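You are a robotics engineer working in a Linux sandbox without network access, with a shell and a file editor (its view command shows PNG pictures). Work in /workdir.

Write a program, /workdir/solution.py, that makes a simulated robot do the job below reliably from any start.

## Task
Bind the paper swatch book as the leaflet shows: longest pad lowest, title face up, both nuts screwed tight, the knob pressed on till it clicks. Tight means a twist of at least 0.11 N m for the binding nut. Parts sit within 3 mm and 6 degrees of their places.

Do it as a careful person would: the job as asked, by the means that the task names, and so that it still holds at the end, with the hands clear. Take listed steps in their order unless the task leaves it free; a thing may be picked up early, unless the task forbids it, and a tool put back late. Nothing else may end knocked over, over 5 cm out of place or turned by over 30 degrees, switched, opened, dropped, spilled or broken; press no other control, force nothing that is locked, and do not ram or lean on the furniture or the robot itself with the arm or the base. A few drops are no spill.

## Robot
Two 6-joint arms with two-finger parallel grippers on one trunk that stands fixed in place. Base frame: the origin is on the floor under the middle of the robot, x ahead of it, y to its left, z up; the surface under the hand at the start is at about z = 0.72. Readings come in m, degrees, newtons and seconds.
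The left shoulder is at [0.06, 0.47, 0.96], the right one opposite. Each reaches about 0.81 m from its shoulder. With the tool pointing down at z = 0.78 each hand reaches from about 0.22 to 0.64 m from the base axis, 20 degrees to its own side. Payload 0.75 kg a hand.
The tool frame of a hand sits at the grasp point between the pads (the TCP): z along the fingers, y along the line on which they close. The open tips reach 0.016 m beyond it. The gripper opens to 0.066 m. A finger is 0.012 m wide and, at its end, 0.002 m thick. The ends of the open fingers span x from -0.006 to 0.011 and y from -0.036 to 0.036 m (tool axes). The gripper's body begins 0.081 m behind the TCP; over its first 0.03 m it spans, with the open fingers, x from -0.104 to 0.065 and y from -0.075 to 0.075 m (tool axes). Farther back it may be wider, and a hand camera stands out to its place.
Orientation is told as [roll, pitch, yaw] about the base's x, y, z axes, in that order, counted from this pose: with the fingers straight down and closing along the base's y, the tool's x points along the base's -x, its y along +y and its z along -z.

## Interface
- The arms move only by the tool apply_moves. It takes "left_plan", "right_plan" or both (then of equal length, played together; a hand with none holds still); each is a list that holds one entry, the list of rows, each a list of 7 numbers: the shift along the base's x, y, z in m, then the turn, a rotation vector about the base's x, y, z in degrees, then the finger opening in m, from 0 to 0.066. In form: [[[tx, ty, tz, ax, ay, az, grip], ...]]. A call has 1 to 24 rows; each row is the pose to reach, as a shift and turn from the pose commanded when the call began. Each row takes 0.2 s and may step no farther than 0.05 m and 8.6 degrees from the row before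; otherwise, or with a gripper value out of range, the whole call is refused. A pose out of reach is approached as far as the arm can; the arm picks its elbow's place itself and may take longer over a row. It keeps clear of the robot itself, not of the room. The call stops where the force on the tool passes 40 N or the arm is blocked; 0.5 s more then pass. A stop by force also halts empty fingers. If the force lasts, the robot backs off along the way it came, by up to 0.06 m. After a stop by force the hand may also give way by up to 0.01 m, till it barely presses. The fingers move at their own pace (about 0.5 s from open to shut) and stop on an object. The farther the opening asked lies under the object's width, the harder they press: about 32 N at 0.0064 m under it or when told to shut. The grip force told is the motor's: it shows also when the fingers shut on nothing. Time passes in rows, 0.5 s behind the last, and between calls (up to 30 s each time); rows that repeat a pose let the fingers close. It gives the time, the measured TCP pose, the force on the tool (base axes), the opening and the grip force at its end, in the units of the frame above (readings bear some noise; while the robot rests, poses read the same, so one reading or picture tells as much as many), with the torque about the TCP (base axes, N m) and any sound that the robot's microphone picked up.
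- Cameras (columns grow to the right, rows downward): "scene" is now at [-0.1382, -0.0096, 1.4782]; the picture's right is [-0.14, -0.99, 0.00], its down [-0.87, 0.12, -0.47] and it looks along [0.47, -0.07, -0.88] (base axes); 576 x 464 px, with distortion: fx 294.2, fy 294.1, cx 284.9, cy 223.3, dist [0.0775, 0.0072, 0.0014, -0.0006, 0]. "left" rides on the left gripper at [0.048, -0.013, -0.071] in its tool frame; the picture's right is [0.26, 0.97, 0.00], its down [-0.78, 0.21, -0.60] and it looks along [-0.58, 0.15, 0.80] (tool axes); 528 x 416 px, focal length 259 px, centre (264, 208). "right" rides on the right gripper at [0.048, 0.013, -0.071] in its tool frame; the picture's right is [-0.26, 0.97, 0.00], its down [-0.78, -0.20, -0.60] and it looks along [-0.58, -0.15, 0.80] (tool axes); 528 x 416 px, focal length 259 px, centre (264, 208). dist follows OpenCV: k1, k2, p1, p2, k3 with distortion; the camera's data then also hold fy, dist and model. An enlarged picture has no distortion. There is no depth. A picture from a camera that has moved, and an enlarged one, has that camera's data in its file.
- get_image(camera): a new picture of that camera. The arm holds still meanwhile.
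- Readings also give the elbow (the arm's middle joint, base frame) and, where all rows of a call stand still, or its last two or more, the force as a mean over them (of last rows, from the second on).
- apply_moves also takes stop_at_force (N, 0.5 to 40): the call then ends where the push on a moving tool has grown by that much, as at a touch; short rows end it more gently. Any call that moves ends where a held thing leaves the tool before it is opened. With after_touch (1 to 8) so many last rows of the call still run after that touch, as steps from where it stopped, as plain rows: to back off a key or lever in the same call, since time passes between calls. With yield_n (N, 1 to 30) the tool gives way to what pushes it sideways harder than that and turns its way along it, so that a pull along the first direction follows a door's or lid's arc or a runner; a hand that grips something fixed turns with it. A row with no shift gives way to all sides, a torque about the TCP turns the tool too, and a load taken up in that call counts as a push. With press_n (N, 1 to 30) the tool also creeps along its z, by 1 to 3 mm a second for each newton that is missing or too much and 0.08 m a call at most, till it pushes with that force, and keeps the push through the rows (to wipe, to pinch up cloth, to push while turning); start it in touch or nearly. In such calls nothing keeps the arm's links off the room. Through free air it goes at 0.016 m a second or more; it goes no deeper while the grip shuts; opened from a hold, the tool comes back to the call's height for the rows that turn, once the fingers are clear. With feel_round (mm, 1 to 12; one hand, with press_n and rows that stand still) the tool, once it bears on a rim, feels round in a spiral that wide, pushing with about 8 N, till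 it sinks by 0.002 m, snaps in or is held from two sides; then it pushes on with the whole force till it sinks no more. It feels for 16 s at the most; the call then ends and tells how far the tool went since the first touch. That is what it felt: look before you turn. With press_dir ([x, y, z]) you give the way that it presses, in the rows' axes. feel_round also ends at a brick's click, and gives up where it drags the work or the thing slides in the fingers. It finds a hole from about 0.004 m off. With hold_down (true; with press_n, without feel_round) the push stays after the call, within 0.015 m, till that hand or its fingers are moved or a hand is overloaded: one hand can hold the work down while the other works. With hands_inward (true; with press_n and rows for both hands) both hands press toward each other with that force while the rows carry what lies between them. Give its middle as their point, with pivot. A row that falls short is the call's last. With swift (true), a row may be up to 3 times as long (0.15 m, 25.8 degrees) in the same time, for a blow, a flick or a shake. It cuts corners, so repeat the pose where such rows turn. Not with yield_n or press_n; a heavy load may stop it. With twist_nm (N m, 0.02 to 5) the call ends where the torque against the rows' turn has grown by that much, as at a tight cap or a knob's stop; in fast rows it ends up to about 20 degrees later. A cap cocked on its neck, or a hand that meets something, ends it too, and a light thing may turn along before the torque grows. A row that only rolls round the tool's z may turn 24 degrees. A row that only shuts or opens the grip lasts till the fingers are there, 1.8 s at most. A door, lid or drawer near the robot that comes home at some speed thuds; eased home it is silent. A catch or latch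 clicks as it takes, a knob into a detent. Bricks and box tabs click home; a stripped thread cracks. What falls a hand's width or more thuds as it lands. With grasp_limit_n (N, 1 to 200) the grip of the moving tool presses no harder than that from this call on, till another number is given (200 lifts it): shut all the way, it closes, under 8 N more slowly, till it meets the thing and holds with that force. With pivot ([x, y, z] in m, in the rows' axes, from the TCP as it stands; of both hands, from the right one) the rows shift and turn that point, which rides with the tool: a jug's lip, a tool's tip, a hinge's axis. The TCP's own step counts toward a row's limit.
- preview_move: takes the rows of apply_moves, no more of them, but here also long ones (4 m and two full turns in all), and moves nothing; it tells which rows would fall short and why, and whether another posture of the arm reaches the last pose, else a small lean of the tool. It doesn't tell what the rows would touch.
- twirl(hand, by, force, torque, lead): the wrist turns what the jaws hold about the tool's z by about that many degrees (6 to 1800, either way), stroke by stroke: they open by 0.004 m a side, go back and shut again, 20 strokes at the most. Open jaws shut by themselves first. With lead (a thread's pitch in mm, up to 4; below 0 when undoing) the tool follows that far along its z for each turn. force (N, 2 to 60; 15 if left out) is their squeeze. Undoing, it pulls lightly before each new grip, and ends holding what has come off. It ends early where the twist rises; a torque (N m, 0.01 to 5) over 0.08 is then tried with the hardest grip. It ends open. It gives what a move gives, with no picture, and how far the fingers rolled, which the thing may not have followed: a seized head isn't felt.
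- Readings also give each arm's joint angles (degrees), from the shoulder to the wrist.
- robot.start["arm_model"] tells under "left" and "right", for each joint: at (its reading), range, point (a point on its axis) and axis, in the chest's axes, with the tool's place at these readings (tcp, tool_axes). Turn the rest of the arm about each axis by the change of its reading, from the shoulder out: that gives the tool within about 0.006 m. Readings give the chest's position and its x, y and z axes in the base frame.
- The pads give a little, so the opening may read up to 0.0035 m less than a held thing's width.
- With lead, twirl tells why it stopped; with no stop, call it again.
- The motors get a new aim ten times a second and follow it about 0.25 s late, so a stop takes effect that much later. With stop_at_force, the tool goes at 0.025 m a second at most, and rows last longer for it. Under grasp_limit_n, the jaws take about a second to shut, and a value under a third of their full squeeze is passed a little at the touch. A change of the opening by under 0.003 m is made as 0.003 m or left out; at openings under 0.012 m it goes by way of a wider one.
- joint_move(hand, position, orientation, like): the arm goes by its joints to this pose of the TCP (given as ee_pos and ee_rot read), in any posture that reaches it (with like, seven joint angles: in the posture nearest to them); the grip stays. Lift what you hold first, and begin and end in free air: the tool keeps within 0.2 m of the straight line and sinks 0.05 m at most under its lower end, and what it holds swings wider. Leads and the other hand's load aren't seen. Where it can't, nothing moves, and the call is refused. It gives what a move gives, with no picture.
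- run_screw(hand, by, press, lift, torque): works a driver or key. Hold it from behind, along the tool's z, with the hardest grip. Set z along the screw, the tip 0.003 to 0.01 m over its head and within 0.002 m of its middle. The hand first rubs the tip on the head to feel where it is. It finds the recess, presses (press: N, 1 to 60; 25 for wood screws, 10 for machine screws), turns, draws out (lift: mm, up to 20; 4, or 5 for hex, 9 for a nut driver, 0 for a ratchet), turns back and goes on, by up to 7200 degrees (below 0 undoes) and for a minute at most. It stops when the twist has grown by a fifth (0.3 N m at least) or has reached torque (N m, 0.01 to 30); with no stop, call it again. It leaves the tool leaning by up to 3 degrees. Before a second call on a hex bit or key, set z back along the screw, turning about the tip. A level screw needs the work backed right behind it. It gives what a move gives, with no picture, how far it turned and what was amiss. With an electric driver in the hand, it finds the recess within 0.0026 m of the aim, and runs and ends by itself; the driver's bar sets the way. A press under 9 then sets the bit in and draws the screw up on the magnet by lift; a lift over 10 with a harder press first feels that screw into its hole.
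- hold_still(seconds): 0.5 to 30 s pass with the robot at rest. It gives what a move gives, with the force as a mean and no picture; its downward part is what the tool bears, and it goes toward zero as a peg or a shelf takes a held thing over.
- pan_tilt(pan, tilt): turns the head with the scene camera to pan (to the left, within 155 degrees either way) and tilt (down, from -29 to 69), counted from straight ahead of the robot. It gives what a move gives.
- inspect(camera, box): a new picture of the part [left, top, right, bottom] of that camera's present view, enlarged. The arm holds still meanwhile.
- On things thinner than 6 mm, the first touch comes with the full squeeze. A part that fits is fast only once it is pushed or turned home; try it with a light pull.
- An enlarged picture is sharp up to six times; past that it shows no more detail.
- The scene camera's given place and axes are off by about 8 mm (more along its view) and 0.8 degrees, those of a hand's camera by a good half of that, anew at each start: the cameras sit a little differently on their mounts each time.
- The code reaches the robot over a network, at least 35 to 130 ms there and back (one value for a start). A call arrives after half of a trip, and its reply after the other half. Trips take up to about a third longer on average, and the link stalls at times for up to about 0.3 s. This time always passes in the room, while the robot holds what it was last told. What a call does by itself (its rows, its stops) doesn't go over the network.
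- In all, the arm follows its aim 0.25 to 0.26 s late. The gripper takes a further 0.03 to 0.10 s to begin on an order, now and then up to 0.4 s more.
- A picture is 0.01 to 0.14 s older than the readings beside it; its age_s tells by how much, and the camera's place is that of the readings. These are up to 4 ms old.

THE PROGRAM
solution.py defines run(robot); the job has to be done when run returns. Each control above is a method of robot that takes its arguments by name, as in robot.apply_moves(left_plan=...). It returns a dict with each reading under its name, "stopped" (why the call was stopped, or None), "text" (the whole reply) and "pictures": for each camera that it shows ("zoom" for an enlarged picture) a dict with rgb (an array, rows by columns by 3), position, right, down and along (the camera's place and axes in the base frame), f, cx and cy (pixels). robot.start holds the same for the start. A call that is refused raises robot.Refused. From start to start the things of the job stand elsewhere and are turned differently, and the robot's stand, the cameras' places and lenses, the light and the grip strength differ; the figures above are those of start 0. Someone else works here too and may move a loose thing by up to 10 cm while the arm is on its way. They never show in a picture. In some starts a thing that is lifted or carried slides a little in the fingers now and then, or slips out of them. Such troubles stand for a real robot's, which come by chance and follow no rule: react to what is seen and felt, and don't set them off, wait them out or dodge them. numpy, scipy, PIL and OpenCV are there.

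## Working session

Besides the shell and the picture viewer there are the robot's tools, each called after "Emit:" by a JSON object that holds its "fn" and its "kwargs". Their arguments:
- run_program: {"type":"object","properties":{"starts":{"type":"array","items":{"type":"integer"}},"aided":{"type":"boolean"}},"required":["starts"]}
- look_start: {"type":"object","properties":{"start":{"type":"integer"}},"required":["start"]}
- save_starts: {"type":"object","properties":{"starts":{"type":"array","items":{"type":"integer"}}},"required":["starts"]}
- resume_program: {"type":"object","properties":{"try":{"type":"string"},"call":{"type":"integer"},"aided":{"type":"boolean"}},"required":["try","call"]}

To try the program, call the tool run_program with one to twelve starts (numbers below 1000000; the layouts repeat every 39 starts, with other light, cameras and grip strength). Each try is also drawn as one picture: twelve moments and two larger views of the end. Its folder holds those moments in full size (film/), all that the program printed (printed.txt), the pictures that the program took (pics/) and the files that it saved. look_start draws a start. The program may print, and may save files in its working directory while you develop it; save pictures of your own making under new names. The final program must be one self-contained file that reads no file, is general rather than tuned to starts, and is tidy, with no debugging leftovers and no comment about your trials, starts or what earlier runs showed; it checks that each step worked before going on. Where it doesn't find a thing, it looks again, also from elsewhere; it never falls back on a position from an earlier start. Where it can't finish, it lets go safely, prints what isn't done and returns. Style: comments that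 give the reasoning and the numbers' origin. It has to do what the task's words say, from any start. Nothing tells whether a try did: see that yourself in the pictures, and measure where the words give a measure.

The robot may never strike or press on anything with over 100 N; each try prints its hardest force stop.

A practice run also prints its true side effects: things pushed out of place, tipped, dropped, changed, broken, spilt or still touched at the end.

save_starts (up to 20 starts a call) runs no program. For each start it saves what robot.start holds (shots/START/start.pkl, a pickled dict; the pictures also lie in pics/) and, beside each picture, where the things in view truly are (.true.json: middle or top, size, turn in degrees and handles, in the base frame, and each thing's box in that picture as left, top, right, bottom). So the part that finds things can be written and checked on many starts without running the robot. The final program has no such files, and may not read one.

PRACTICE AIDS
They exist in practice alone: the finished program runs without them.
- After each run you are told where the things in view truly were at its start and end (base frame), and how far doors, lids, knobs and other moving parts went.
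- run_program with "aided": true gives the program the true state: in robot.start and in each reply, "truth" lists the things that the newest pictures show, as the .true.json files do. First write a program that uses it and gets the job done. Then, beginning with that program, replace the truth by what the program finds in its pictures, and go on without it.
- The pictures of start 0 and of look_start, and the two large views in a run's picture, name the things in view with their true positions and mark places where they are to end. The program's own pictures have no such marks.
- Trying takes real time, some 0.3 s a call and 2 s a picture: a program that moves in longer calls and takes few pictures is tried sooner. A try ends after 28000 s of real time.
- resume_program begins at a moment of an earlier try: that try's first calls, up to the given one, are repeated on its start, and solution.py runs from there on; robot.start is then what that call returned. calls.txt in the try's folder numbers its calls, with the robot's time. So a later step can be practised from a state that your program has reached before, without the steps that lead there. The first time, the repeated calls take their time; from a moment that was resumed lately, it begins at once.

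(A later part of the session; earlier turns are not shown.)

```bash
cd /workdir; cat src/e_kit.py src/f_plan.py src/z_dev.py dev/r1.py
```

```text
# ------------------------------------------------------------------------------------- the kit

class Part:
    """A loose part: a sheet if it has a length, else a round one."""

    def __init__(self, name, outline, height, length=0.0, radius=0.0):
        self.name, self.outline, self.height, self.length, self.radius = name, outline, height, length, radius
        self.width = WIDTH if length else 2 * radius
        self.pose, self.fitted = None, False
        self.middle = np.array([HEAD - length / 2 if length else 0, 0, 0])
        self.half = np.array([length, WIDTH if length else 0]) / 2
        reach = self.half + radius
        self.underside = self.middle + grid(np.linspace(-reach[0], reach[0], 3 + int(length / 0.012)),
                                            np.linspace(-reach[1], reach[1], 6 if length else 3), [0])
        self.corners = self.middle + grid((-reach[0], reach[0]), (-reach[1], reach[1]), (0, height))

    def solid(self):
        return self.pose @ Pose(self.middle + self.height * UP), *self.half, self.radius

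    def riser(self):
        """The block that a sheet starts on; the short strip's lies crosswise."""
        half = (0.3 * self.length, RISER_HALF) if self.length > WIDTH else (RISER_HALF, 9 * MM)
        return self.pose @ Pose(self.middle), *half, 0

    def looks_right(self, view, pose):
        """Outlines can mislead with small things: a nut has a dark bore, the knob is plain red-brown."""
        if self.length:
            return True
        rim, centre = (view.colour(pose(circle(0, 0, self.height, r)[0])) for r in (5.5 * MM, MM))
        bore = rim.sum() > 1.7 * centre.sum()
        return bore if self.outline is nut_outline else not bore and rim[0] > 1.08 * rim[1] > 1.08 * rim[2]


class Terrain:
    """The height of all that stands on the table, from solids (top's pose, half sizes, rounding)."""

    def __init__(self, solids):
        self.tops = np.array([solid[0].p for solid in solids])
        self.turns = np.exp(-1j * np.array([solid[0].yaw for solid in solids]))
        self.sizes = np.array([solid[1:] for solid in solids])

    def height(self, points, margin=0.0):
        """The highest top within `margin` of each point, seen from above."""
        local = ((points[..., None, :2] - self.tops[:, :2]) @ (1, 1j)) * self.turns
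        gap = np.hypot(np.maximum(np.abs(local.real) - self.sizes[:, 0], 0),
                       np.maximum(np.abs(local.imag) - self.sizes[:, 1], 0)) - self.sizes[:, 2]
        return np.max(np.where(gap <= margin, self.tops[:, 2], 0), axis=-1)

    def room(self, points, margin):
        """How far the points could sink before one of them touches; below 0 they must rise."""
        return np.min(points[..., 2] - self.height(points, margin), axis=-1)


class Kit:
    """Where everything lies, as last seen."""

    def __init__(self):
        self.sheets = [Part(name, sheet_outline(length, thick), thick, length) for name, length, thick in SHEETS]
        self.nuts = [Part(name + " nut", nut_outline, NUT[-1, 1], radius=NUT[0, 0]) for name in ("first", "second")]
        self.knob = Part("knob", knob_outline, KNOB_HEAD[-1, 1], radius=KNOB_HEAD[:, 0].max())
        self.cover, self.strip = self.sheets[-2:]
        self.parts = self.sheets + self.nuts + [self.knob]
        self.jig = self.book = None          # the back cover is loose in its jig
        self.risers = []

    def terrain(self, without=None, loose=True):
        jig, book = self.jig, self.book
        return Terrain(
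            [(jig.raised(-BOARD_THICK), 2, 2, 0), (jig @ Pose((BOARD_X, 0, 0)), *BOARD_HALF, 0),
             (jig @ Pose((JIG_X, 0, JIG_TOP)), *JIG_HALF, 0), (book @ Pose((PIN_X, 0, PIN_TOP)), 0, 0, PIN_R),
             (book @ Pose((JIG_X, 0, BACK_TOP)), BACK_LENGTH / 2, WIDTH / 2, 0), (Pose((0, 0, STAND_Z)), STAND_X, 1, 0)]
            + [(book @ Pose((0, y, POST_TOP)), 0, 0, POST_R) for y in (-HOLE_Y, HOLE_Y)] + self.risers
            + [part.solid() for part in self.parts if part.pose and part is not without and (loose or part.fitted)])

    def seat(self, part):
        """Where the part is to end, in the book's frame."""
        if part is self.knob:
            return Pose((PIN_X, 0, BACK_TOP))
        below = self.sheets[:self.sheets.index(part)] if part.length else self.sheets
        # The hand comes from the right, so the left nut goes first and is not in its way.
        y = 0 if part.length else HOLE_Y if part is self.nuts[0] else -HOLE_Y
        return Pose((0, y, BACK_TOP + sum(sheet.height for sheet in below)))

    def find_sheets(self, views, board):
        """The first sight of the sheets, which lie on their risers; tells whether all were found."""
        plan = Plan(views, board + RISER_TOP + self.sheets[0].height)
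        for sheet in self.sheets:
            score, pose = (plan.sheets(sheet.length) + [(0, None)])[0]
            sheet.pose = pose.raised(-self.sheets[0].height) if score > 0.6 else None
        return [sheet for sheet in self.sheets if sheet.pose]

    def find_book(self, views):
        """The jig is in line with the sheets on the kit's board; the posts tell which end is which."""
        sheets = [sheet for sheet in self.sheets if sheet.pose]
        board, yaw = sheets[0].pose.p[2] - RISER_TOP, np.median([sheet.pose.yaw for sheet in sheets])
        self.risers = [sheet.riser() for sheet in sheets]
        plan = Plan(views, board + JIG_TOP)
        points, ways = back_outline(np.array([JIG_X, 0, 1]))
        found = []
        for middle in plan.peaks(plan.match((points - (JIG_X, 0, 0)) @ rot_z(-yaw), ways @ rot_z(-yaw)), 0.2)[:3]:
            for turn in (0, np.pi):
                pose = flat(*middle[:2], board, yaw + turn) @ Pose((-JIG_X, 0, 0))
                pose = fit(views, pose, back_outline, doubt_of(4 * MM, 0, 2 * DEG))
                found.append((support(views, pose, back_outline)[0] + support(views, pose, posts_outline(POST_TOP))[0], pose))
        score, pose = max(found, key=first, default=(0, None))
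        self.jig = self.book = pose if score > 0.7 else None

    def find(self, parts, views, around=None):
        """Look for these parts: on table and board, or on anything `around` a point. Those not seen lose their pose."""
        for part in parts:
            part.pose = None
        terrain, plans = self.terrain(), {}
        area, grounds = WORKSPACE, terrain.tops[:2, 2]
        if around is not None:
            area = around[:2] + [[-0.16], [0.16]]
            heights = terrain.height(grid(*np.linspace(*area, 33).T, [0]))
            grounds = np.unique(np.round(heights / (3 * MM))) * 3 * MM
        for part in parts:
            found = []
            for ground in grounds:
                level = ground + min(part.height, NUT[-1, 1])
                plan = plans[level] = plans.get(level) or Plan(views, level, area)
                poses = ([pose for _, pose in plan.sheets(part.length)[:3]] if part.length
                         else [Pose(p) for p in plan.rings(part.radius, 0.25)[:8]])
                for pose in poses:
                    under = terrain.height(pose(part.underside if part.length else part.middle)).max()
                    if abs(under - ground) < 3.5 * MM and not self.taken(pose):
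                        found.append(self.judge(part, flat(*pose.p[:2], under, pose.yaw), views))
            score, pose = max(found, key=first, default=(0, None))
            part.pose = pose if score > 0.65 else None

    def taken(self, pose):
        return any(part.pose and np.linalg.norm((part.pose.p - pose.p)[:2]) < 8 * MM for part in self.parts)

    @staticmethod
    def judge(part, pose, views):
        """The part's outline fitted to its best views from this pose on, and its support there."""
        views = [view for view in views if support([view], pose, part.outline)[1] > 0.7]
        views = sorted(views, key=lambda view: np.linalg.norm(view.camera.p - pose.p))[:3]
        if not views:
            return 0, pose
        pose = fit(views, pose, part.outline, doubt_of(4 * MM, 0.5 * MM, 4 * DEG * bool(part.length)))
        each = [(view, fit([view], pose, part.outline, doubt_of(MM, 0), MM)) for view in views]
        return np.median([support([view], own, part.outline)[0] * part.looks_right(view, own)
                          for view, own in each]), pose


# ------------------------------------------------------------------------------------ planning

# The underside of the gripper's body in the tool's frame, from side views: rail, camera and rear block.
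BODY = MM * np.array([(x, y, z) for half, side_view in (
    (75, [(-22, -70), (-11, -70), (0, -70), (11, -70), (22, -70), (22, -85), (22, -100)]),
    (22, [(42, -64), (52, -64), (62, -64), (65, -76), (65, -88), (65, -100), (65, -111)]),
    (22, [(x, -85) for x in range(-34, -105, -10)] + [(-111, -95), (-118, -104)]))
    for x, z in side_view for y in np.linspace(-half, half, 1 + half // 5)])
HOVER = 30 * MM                          # over a grip: clear of the highest loose part
OVERLAP = 2.5 * MM                       # of the fingertips beyond a sheet's underside, where there is room
LEANS = [lean * DEG for lean in (0, 10, 15, 20, 25, 30, 35, 40, -10)]
FAR_LEANS = [lean * DEG for lean in (37.5, -30, -35, -40, -45)]     # camera low: it sees badly, but reaches farthest

# `pose` is the part's, turned to suit if it is round; `hold` is the tool in the part's frame.
Grip = namedtuple("Grip", "cost arm pose hold opening")


def finger_cloud(opening):
    return np.vstack([finger_points(opening, side, MM * np.array([0, 4, 8, 13, 20, 30, 45, 60])) for side in (-1, 1)])


def hold_of(x, heading, lean, lowest, middle):
    """The tool with its lowest corner at height `lowest`, and the fingers' middle over x at height `middle`."""
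    z = lowest + TIP_HALF * abs(np.sin(lean))
    return hand_pose((x + np.cos(heading) * (middle - z) * np.tan(lean), 0, z), heading, lean)


def lowest_of(tool):
    return tool(finger_points(0, 1, [0]))[:, 2].min()


class Planner:
    """Chooses how a part is held, and where it is laid down on the way if one grip won't do."""

    def __init__(self, kit, arms, part):
        self.kit, self.arms, self.part, self.terrain = kit, arms, part, kit.terrain(without=part)
        self.turns = [0] if part.length else np.arange(-180, 180, 7.5) * DEG
        # Wide open leaves most room for error; less has to do beside a neighbour.
        self.openings = (OPEN, WIDTH + 8 * MM) if part.length else (part.width + 14 * MM, part.width + 7 * MM)
        self.clouds = {opening: finger_cloud(opening) for opening in (*self.openings, part.width)}
        # The leaflet leans back behind the kit, so the gripper's body goes little farther than the parts.
        self.farthest = max(kit.jig((0.17, 0, 0))[0], part.pose.p[0] + 15 * MM)

    def holds(self, final):
        """Holds with their costs. Threading wants a hold by the holes, ferrying one at the middle."""
        part = self.part
        if not part.length:
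            # The knob's head is pinched close to the fingertips: higher up they squeeze it out. Beside
            # the board's edge only a high hold has room.
            heights = MM * np.array([(6.5, 13.3), (9, 13.3)] if part is self.kit.knob else [(3.5, 9), (6.5, 10.5), (9, 11.5)])
            return [(min((lean / DEG - 21) ** 2 / 400, 3) + 1.5 * i, hold_of(0, 0, lean, *height))
                    for lean in (LEANS if final else LEANS + FAR_LEANS) for i, height in enumerate(heights)]
        best = max(-5 * MM, part.middle[0]) if final else part.middle[0]
        places = [x for x in best + MM * np.array([0, -15] if final else [0, 22, -22, 44, -44])
                  if abs(x - part.middle[0]) < part.length / 2 - 10 * MM]
        # A sheet that lies flat leaves the fingertips only its thickness to hold on to. The cover's seat is
        # just under the posts' shoulder, so there the fingertips must not keep it as high.
        overlap = MM if final and part is self.kit.cover else OVERLAP
        return [((lean / DEG - 17) ** 2 / 400 + abs(x - best) / (15 * MM if final else 60 * MM)
                 + (final and heading > 0) + (lowest == 0), hold_of(x, heading, lean, lowest, part.height / 2))
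                for x in places for heading in (0, np.pi) for lean in LEANS for lowest in (-overlap, 0)]

    def strain(self, arm, tool, opening):
        """The cost of having the tool here; infinite if it has no room."""
        fingers, body = tool(self.clouds[opening]), tool(BODY)
        beyond = max(0, body[:, 0].max() - self.farthest) / (15 * MM)
        if (min(self.terrain.room(points, 3.5 * MM) for points in (fingers, tool(self.clouds[self.part.width]))) < -0.6 * MM
                or self.terrain.room(body, 5 * MM) < 3 * MM or beyond > 2):
            return np.inf
        tight = (self.terrain.room(fingers, 8 * MM) < -0.6 * MM) + 3 * (self.terrain.room(body, 12 * MM) < 10 * MM)
        stretch = max(0, np.linalg.norm(arm.chain.wrist(tool)) - 0.54) / 0.04
        return stretch ** 2 + beyond ** 2 + tight + 0.5 * (opening != self.openings[0]) + (arm.joints_for(tool)[4] < 20 * DEG)

    def grip(self, arm, pose, hold):
        """The best way for this arm to hold the part like this at this pose."""
        best = Grip(np.inf, arm, pose, hold, OPEN)
        for turned in (pose @ Pose(R=rot_z(turn)) for turn in self.turns):
            tool = turned @ hold
            if arm.reaches(tool) and arm.reaches(tool.raised(HOVER)):
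                best = min(best, *(Grip(self.strain(arm, tool, opening), arm, turned, hold, opening)
                                   for opening in self.openings), key=first)
        return best

    def legs(self, pose, final):
        """The grips that work at this pose, each with its whole cost, cheapest first."""
        legs = [(cost, self.grip(arm, pose, hold)) for cost, hold in self.holds(final) for arm in self.arms]
        return sorted([(cost + grip.cost, grip) for cost, grip in legs if grip.cost < np.inf], key=first)

    def best_leg(self, legs, pose, bound=np.inf):
        """Of these the cheapest that also works at `pose`: its cost, the grip there and its own."""
        best = (bound, None, None)
        for cost, own in legs:
            if cost >= best[0]:
                break
            grip = self.grip(own.arm, pose, own.hold)
            best = min(best, (cost + grip.cost, grip, own), key=first)
        return best

    def spots(self):
        """Poses in which the part lies safely on the board, a riser or the book; the more central ones first."""
        part, fixed, found = self.part, self.kit.terrain(loose=False), []
        step = 10 * MM if part.length else 24 * MM
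        middles = self.kit.jig((BOARD_X, 0, 0) + grid(*(np.arange(-half, half, step) for half in BOARD_HALF), [0]))
        middles[:, 2] = fixed.height(middles)
        bearing = fixed.height(middles[:, None] + circle(0, 0, 0, 14 * MM, 8)[0]).min(1) > middles[:, 2] - MM
        highest = self.kit.jig.p[2] + (POST_TOP if part.length else MM)
        middles = middles[bearing & (middles[:, 2] > self.kit.jig.p[2] - MM) & (middles[:, 2] < highest)]
        for yaw in self.kit.jig.yaw + np.arange(-135, 181, 45) * DEG if part.length else [0]:
            free = self.terrain.room(middles[:, None] + (part.underside - part.middle) @ rot_z(-yaw), 9 * MM) > -MM
            found += [flat(*middle, yaw) @ Pose(-part.middle) for middle in middles[free]]
        return sorted(found, key=lambda spot: abs(spot(part.middle)[1]))

    def plan(self):
        """The grip to take the part with, the grip that it is let go in, and whether that is at its seat."""
        part, seat = self.part, self.kit.book @ self.kit.seat(self.part)
        lasts = self.legs(seat.raised(OVERLAP + MM), True)
        cost, take, give = self.best_leg(lasts, part.pose)
        # A second grip is one more chance to go wrong: only a very awkward direct way is worse.
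        if cost > 5:
            _, ferry, spot = self.relay(self.legs(part.pose, False), lasts, cost - 3)
            if ferry:
                return ferry, spot, False
        if not take:
            raise Trouble("no way found to bring the %s to its place" % part.name)
        return take, give, True

    def aside(self, arm):
        """A grip in which the arm can lay down what it holds, as near by as may be."""
        best = (np.inf, None)
        for way, spot in sorted(((np.linalg.norm(spot.p - arm.tool.p) / 0.1, spot) for spot in self.spots()), key=first):
            if way < best[0]:
                grip = self.grip(arm, spot.raised(OVERLAP), arm.held.inv())
                best = min(best, (way + grip.cost, grip), key=first)
        if not best[1]:
            raise Trouble("no free spot to lay the %s on" % self.part.name)
        return best[1]._replace(pose=best[1].pose.raised(-OVERLAP))

    def strokes(self):
        """The arm, the hold and the turns about the post for the best stroke on a nut, clockwise.

        A far post is reached only by a leaning tool, and then the whole wrist has to swing round
        it. With the camera toward the shoulder, the last joint stays in the middle of its range.
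        """
        seat, found = self.kit.book @ self.kit.seat(self.part), []
        for arm, lean in itertools.product(self.arms, LEANS):
            hold = hold_of(0, 0, -lean, 4 * MM, 9 * MM)
            middle = np.arctan2(*(arm.chain.shoulder - seat.p)[1::-1]) - seat.yaw

            def free(turn):
                tool = seat @ Pose(R=rot_z(turn)) @ hold
                return (arm.reaches(tool) and arm.reaches(tool.raised(HOVER)) and np.linalg.norm(arm.chain.wrist(tool)) < 0.58
                        and self.terrain.room(tool(self.clouds[self.openings[1]]), 1.5 * MM) > 2 * MM)

            for usable, turns in itertools.groupby(middle + np.linspace(82.5, -82.5, 23) * DEG, free):
                if usable:
                    turns = list(turns)
                    found.append((turns[0] - turns[-1] - abs(lean), arm, hold, turns))
        if not found:
            raise Trouble("no way found to turn the %s" % self.part.name)
        return max(found, key=first)[1:]

    def relay(self, firsts, lasts, bound):
        """The best spot that one of the `firsts` can lay the part on, and one of the `lasts` take it from."""
        best = (bound, None, None)
        for spot in self.spots() if firsts else []:
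            turned = abs(np.angle(np.exp(1j * (spot.yaw - self.kit.jig.yaw)))) / 3 * bool(self.part.length)
            onward, again, _ = self.best_leg(lasts, spot, best[0] - turned - firsts[0][0])
            if again:
                # It is let go from just above, so that the fingertips stay off the ground.
                cost, give, take = self.best_leg(firsts, spot.raised(OVERLAP), best[0] - turned - onward)
                if give:
                    best = (cost + onward + turned, take, give._replace(pose=give.pose.raised(-OVERLAP)))
        return best


import pickle, traceback, os, time, copy
np.set_printoptions(precision=1, suppress=True, linewidth=220)
NOTES = open('notes.txt', 'w'); _print = print
def print(*a, file=None, **k):
    if file is None: _print(*a, **k); a = ('>>', LOG.n if 'LOG' in globals() else '') + a
    _print(*a, file=NOTES, flush=True)
class Logger:
    def __init__(s, robot, start=None):
        s.r = robot; s.start = start or robot.start; s.Refused = robot.Refused; s.log = [dict(fn='start', reply=s.start)]; s.truth = {}; s.base = 0; s.notes = []
    def __getattr__(s, fn):
        def call(**k):
            try: r = getattr(s.r, fn)(**k)
            except s.Refused as e:
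                s.log.append(dict(fn=fn, k=k, reply={}, refused=str(e))); raise
            s.log.append(dict(fn=fn, k=k, reply=r))
            if r.get('stopped'): print(s.n, 'STOPPED', r['stopped'][8:70], file=NOTES if 'torque grew' in r['stopped'] else None)
            if r.get('heard'): print(s.n, 'HEARD', r['heard'])
            return r
        return call
    @property
    def n(s): return s.base + len(s.log) - 1
    def save(s):
        for e in s.log:
            r = e['reply'] = dict(e['reply'])
            r['pictures'] = {n: dict(p, rgb=cv2.imencode('.jpg', p['rgb'][..., ::-1], [1, 97])[1]) for n, p in r.get('pictures', {}).items() if n != 'scene'}
        s.log[0]['jpg'] = True; s.log[0]['notes'] = s.notes; s.log[0]['base'] = s.base
        pickle.dump(s.log, open('log.pkl', 'wb'))
def fmt(x):
    if isinstance(x, Pose): return '[%.1f %.1f %.1f|%.1f %.1f %.1f]' % (*x.p / MM, *(rotvec(x.R) / DEG))
    if isinstance(x, Part): return x.name[:6]
    if isinstance(x, Grip):
        return '%s(%.0f,%.0f,%.0f y%.0f|x%.0f h%.0f l%.0f lo%.1f o%.0f c%.1f)' % (x.arm.name[0], *x.pose.p * 1e3, x.pose.yaw / DEG, x.hold(TIPS)[0] * 1e3, x.hold.yaw / DEG, np.arcsin(x.hold.R[2, 0]) / DEG, lowest_of(x.hold) / MM, x.opening * 1e3, x.cost)
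    if isinstance(x, (float, np.floating)): return '%.2f' % x if abs(x) > .07 else '%.1fmm' % (x / MM)
    return str(x).replace('  ', ' ')
def note(*a):
    a = list(a)
    for i, x in enumerate(a):
        if isinstance(x, Arm):
            a[i] = 'F%s T%s' % (np.array(x.reading('ft_force')), x.reading('ft_torque')); a[i + 1] = 'miss%s' % ((x.tool(TIPS) - a[i + 1](TIPS)) / MM)
    print(LOG.n, *map(fmt, a), file=NOTES, flush=True)
    if 'LOUD' in globals(): _print(LOG.n, *map(fmt, a))
    if 'JOB' in globals(): LOG.notes.append((LOG.n, a[0], state(JOB)))
def pk(p): return None if p is None else (p.p, p.R)
def up(p): return None if p is None else Pose(*p)
def state(j):
    k = j.kit
    return copy.deepcopy(dict(arms=[dict(calibration=a.calibration, seat=pk(a.seat), lag=a.lag, command=a.command, opening=a.opening, held=pk(a.held), part=k.parts.index(a.part) if a.part else None) for a in j.arms],
        parts=[(pk(p.pose), p.fitted) for p in k.parts], jig=pk(k.jig), book=pk(k.book), risers=[(pk(r[0]), *r[1:]) for r in k.risers], active=j.arms.index(j.active) if j.active else None))
def restore(j, s):
    k = j.kit
    for a, d in zip(j.arms, s['arms']):
        a.calibration, a.seat, a.lag, a.command, a.opening, a.held = d['calibration'], up(d['seat']), d['lag'], d['command'], d['opening'], up(d['held'])
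        a.adrift = False; a.part = None if d['part'] is None else k.parts[d['part']]
    for p, (pose, f) in zip(k.parts, s['parts']): p.pose, p.fitted = up(pose), f
    k.jig, k.book, k.risers = up(s['jig']), up(s['book']), [(up(r[0]), *r[1:]) for r in s['risers']]
    j.active = None if s['active'] is None else j.arms[s['active']]
_init = Job.__init__
def _i2(s, robot):
    global JOB
    _init(s, robot); JOB = s
Job.__init__ = _i2
_run = run
def run(robot):
    global LOG
    t0 = time.process_time()
    if 'RESUME' in globals():
        L = pickle.load(open('/workdir/runs/%s/log.pkl' % RESUME[0], 'rb')); st = L[0]['reply']
        for p in st['pictures'].values(): p['rgb'] = cv2.imdecode(p['rgb'], 1)[..., ::-1]
        LOG = Logger(robot, st); LOG.base = RESUME[1]; j = Job(LOG); restore(j, [s for n, _, s in L[0]['notes'] if n == RESUME[1]][-1])
        rep = [e['reply'] for e in L[:RESUME[1] - L[0]['base'] + 1] if 'left_ee_pos' in e['reply']][-1]
        for a in j.arms: a.take_readings(rep)
        body = lambda: resumed(j)
    else:
        LOG = Logger(robot); body = lambda: _run(LOG)
    try: body()
    except Exception: print(traceback.format_exc()[-900:])
    finally: LOG.save(); print('cpu', round(time.process_time() - t0))
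RESUME=('035_start0',576)
def resumed(job):
    for part in job.kit.parts[11:]: job.mount(part)
    job.use(None)
```

```bash
cd /workdir; cat dev/replay.py dev/calls.py dev/t31.py dev/nlib.py dev/t23.py; ls runs; ls runs/041*
```

```text
import pickle,sys,glob,time
for f in sorted(glob.glob('/workdir/src/[a-y]_*.py')): exec(compile(open(f).read(),f,'exec'))
np.set_printoptions(precision=2,suppress=True,linewidth=200)
class Fake:
    class Refused(Exception): pass
    def __init__(s,d,pics=True):
        d=glob.glob('/workdir/runs/'+d+'*')[0] if not d.startswith('/') else d
        s.L=pickle.load(open(d+'/log.pkl','rb')); s.i=0
        for e in s.L if pics else s.L[:1]:
            for p in e['reply'].get('pictures',{}).values(): p['rgb']=np.ascontiguousarray(cv2.imdecode(p['rgb'],1)[...,::-1 if s.L[0].get('jpg') else 1])
        s.start=s.L[0]['reply']
    def __getattr__(s,fn):
        def call(**k):
            s.i+=1; e=s.L[s.i]; assert e['fn']==fn,(s.i,e['fn'],fn)
            if 'refused' in e: raise s.Refused(e['refused'])
            return e['reply']
        return call
def views_of(F,arms,upto=10**9):
    V=[]
    for i,e in enumerate(F.L[1:upto],1):
        r=e['reply']
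        if 'left_ee_pos' in r:
            for a in arms.values(): a.take_readings(r)
        if e['fn'] in('get_image','inspect'):
            v=View(arms[e['k']['camera']],list(r['pictures'].values())[0]); v.n=i; v.truth=r.get('truth'); V.append(v)
    return V
def truth_of(F,upto=45):
    T={}
    for e in F.L[:upto]:
        for t in e['reply'].get('truth',[]): T[(t['name'],tuple(t['centre']))]=t
    return list(T.values())
def overlay(v,items,s=1):
    im=cv2.resize(v.rgb,None,fx=s,fy=s,interpolation=cv2.INTER_CUBIC)
    for pose,ol in items:
        P,px,n,real=v.edges(pose,ol,.5*MM)
        if not len(P): continue
        ok=real&(np.abs(misses(v,pose,P,px,n))<.9)
        for u,k in zip(v.project(pose(P)),ok): cv2.circle(im,(int((u[0]*s-.5)*16),int((u[1]*s-.5)*16)),14,(0,255,0) if k else (255,0,255),-1,cv2.LINE_AA,4)
    return im
def save(ims,cols=3,name='/workdir/v.png'):
    h,w=ims[0].shape[:2]; W=np.zeros((h*((len(ims)+cols-1)//cols),w*min(cols,len(ims)),3),np.uint8)
    for i,m in enumerate(ims): W[h*(i//cols):h*(i//cols)+m.shape[0],w*(i%cols):w*(i%cols)+m.shape[1]]=m
    cv2.imwrite(name,W[...,::-1])

_z=open('/workdir/src/z_dev.py').read()
exec(_z[_z.index('def fmt'):_z.index('def note')]); exec(_z[_z.index('def pk'):_z.index('_init = ')])
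def note(*a): print(*map(fmt,[x for x in a if not isinstance(x,Arm)]))
def at(F,n,which=-1,sn=None):
    """job state at the last note with call number <= n (or sn), readings of call n"""
    j=Job(F); N=F.L[0]['notes']; b=F.L[0]['base']; m=max(k for k,_,_ in N if k<=(sn or n)); restore(j,[s for k,_,s in N if k==m][which])
    r=[e['reply'] for e in F.L[:n-b+1] if 'left_ee_pos' in e['reply']][-1]
    for a in j.arms: a.take_readings(r)
    return j
def view_at(F,j,n):
    e=F.L[n-F.L[0]['base']]; return View(j.arms[e['k']['camera']=='right'],list(e['reply']['pictures'].values())[0])
exec(open('/workdir/dev/replay.py').read())
np.set_printoptions(precision=1,suppress=True,linewidth=200)
F=Fake(sys.argv[1],False); a,b=int(sys.argv[2]),int(sys.argv[3]); base=F.L[0]['base']
for n in range(a,min(b+1,len(F.L)+base)):
    e=F.L[n-base]; r=e['reply']; k=e['k']
    if 'left_ee_pos' not in r: print(n,e['fn'],e.get('refused','')); continue
    h=k.get('hand') or ('left' if 'left_plan' in k else 'right'); rows=k.get(h+'_plan',[[[0]*7]])[0]
    row=np.array(rows[-1])
    print(n,e['fn'][:5],h[0],len(rows),row[:3]*1e3,row[3:6],'|',np.array(r[h+'_ee_pos'])*1e3,r[h+'_ee_rot'],'F',r[h+'_ft_force'],'T',r[h+'_ft_torque'],'w%.1f'%(r[h+'_grip_width']*1e3),r['stopped'] or '')
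exec(open('/workdir/dev/replay.py').read())
np.set_printoptions(precision=1,suppress=True,linewidth=200)
F=Fake(sys.argv[1],False); a,b=int(sys.argv[2]),int(sys.argv[3]); base=F.L[0]['base']; names=sys.argv[4].split(',')
for n in range(a,min(b+1,len(F.L)+base)):
    e=F.L[n-base]; r=e['reply']; k=e['k']
    T=' '.join('%s%s t%d'%(t['name'][:3],[round(x*1e3) for x in t['centre']],t['tilt']) for t in r.get('truth',[]) if any(w in t['name'] for w in names))
    if 'left_ee_pos' not in r: print(n,e['fn'],T); continue
    j=at(F,n); arm=j.arms['right_plan' in k or k.get('hand')=='right']
    print(n,arm.name[0],arm.tool(TIPS)*1e3,'F',arm.reading('ft_force'),'w%.1f'%(arm.reading('grip_width')*1e3),T)
def tr(name):
    T=[t for e in LOG.log[::-1] for t in e['reply'].get('truth',[]) if t['name']==name and t['centre'][2]>.75]
    return [(round(t['centre'][2]*1e3),t['yaw']) for t in T][:1] or [(0,0)]
exec(open('/workdir/dev/mock.py').read().split("if __name__")[0])
for s in map(int,sys.argv[1:]):
    K,arms=mock(s); out=''
    for p in K.sheets: p.pose=K.book@K.seat(p); p.fitted=True
    for p in K.parts[11:]:
        if p.pose is None: continue
        for leg in range(3):
            try: take,give,last=Planner(K,arms,p).plan()
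            except Trouble as e: out+=' FAIL %s'%(p.pose.p*1e3); break
            out+=' %s%.0f/%.1f%s'%(take.arm.name[0],np.arcsin(take.hold.R[2,0])/DEG,take.cost+give.cost,'' if last else '>')
            p.pose=give.pose
            if last: break
        p.pose=K.book@K.seat(p)
        if p is not K.knob:
            a,h,t=Planner(K,arms,p).strokes(); out+=' [%s l%.0f %.0f]'%(a.name[0],np.arcsin(h.R[2,0])/DEG,(t[0]-t[-1])/DEG)
        p.fitted=True; out+=' |'
    print(s,K.book.p[:2]*1e3,out,flush=True)
002_start1
004_start0
005_start0
006_start0
007_start1
007_start10
007_start20
007_start9
008_start9
009_start9
010_start9
011_start10
012_start0
013_start0
014_start0
015_start0
016_start0
017_start20
018_start11
018_start17
018_start20
018_start22
018_start26
018_start5
019_start0
020_start11
021_start11
021_start20
022_start11
023_start11
023_start20
024_start11
025_start11
025_start20
025_start5
026_start20
027_start20
028_start20
029_start20
030_start20
031_start20
032_start20
033_start20
034_start20
035_start0
035_start10
035_start11
035_start22
036_start0
037_start0
038_start10
039_start10
040_start10
041_start20
041_start31
041_start36
041_start8
runs/041_start20:
calls.txt
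film
film.png
log.pkl
notes.txt
pics
printed.txt
solution.py

runs/041_start31:
calls.txt
film
film.png
log.pkl
notes.txt
pics
printed.txt
solution.py

runs/041_start36:
calls.txt
film
film.png
log.pkl
notes.txt
pics
printed.txt
solution.py

runs/041_start8:
calls.txt
film
film.png
log.pkl
notes.txt
pics
printed.txt
solution.py
```

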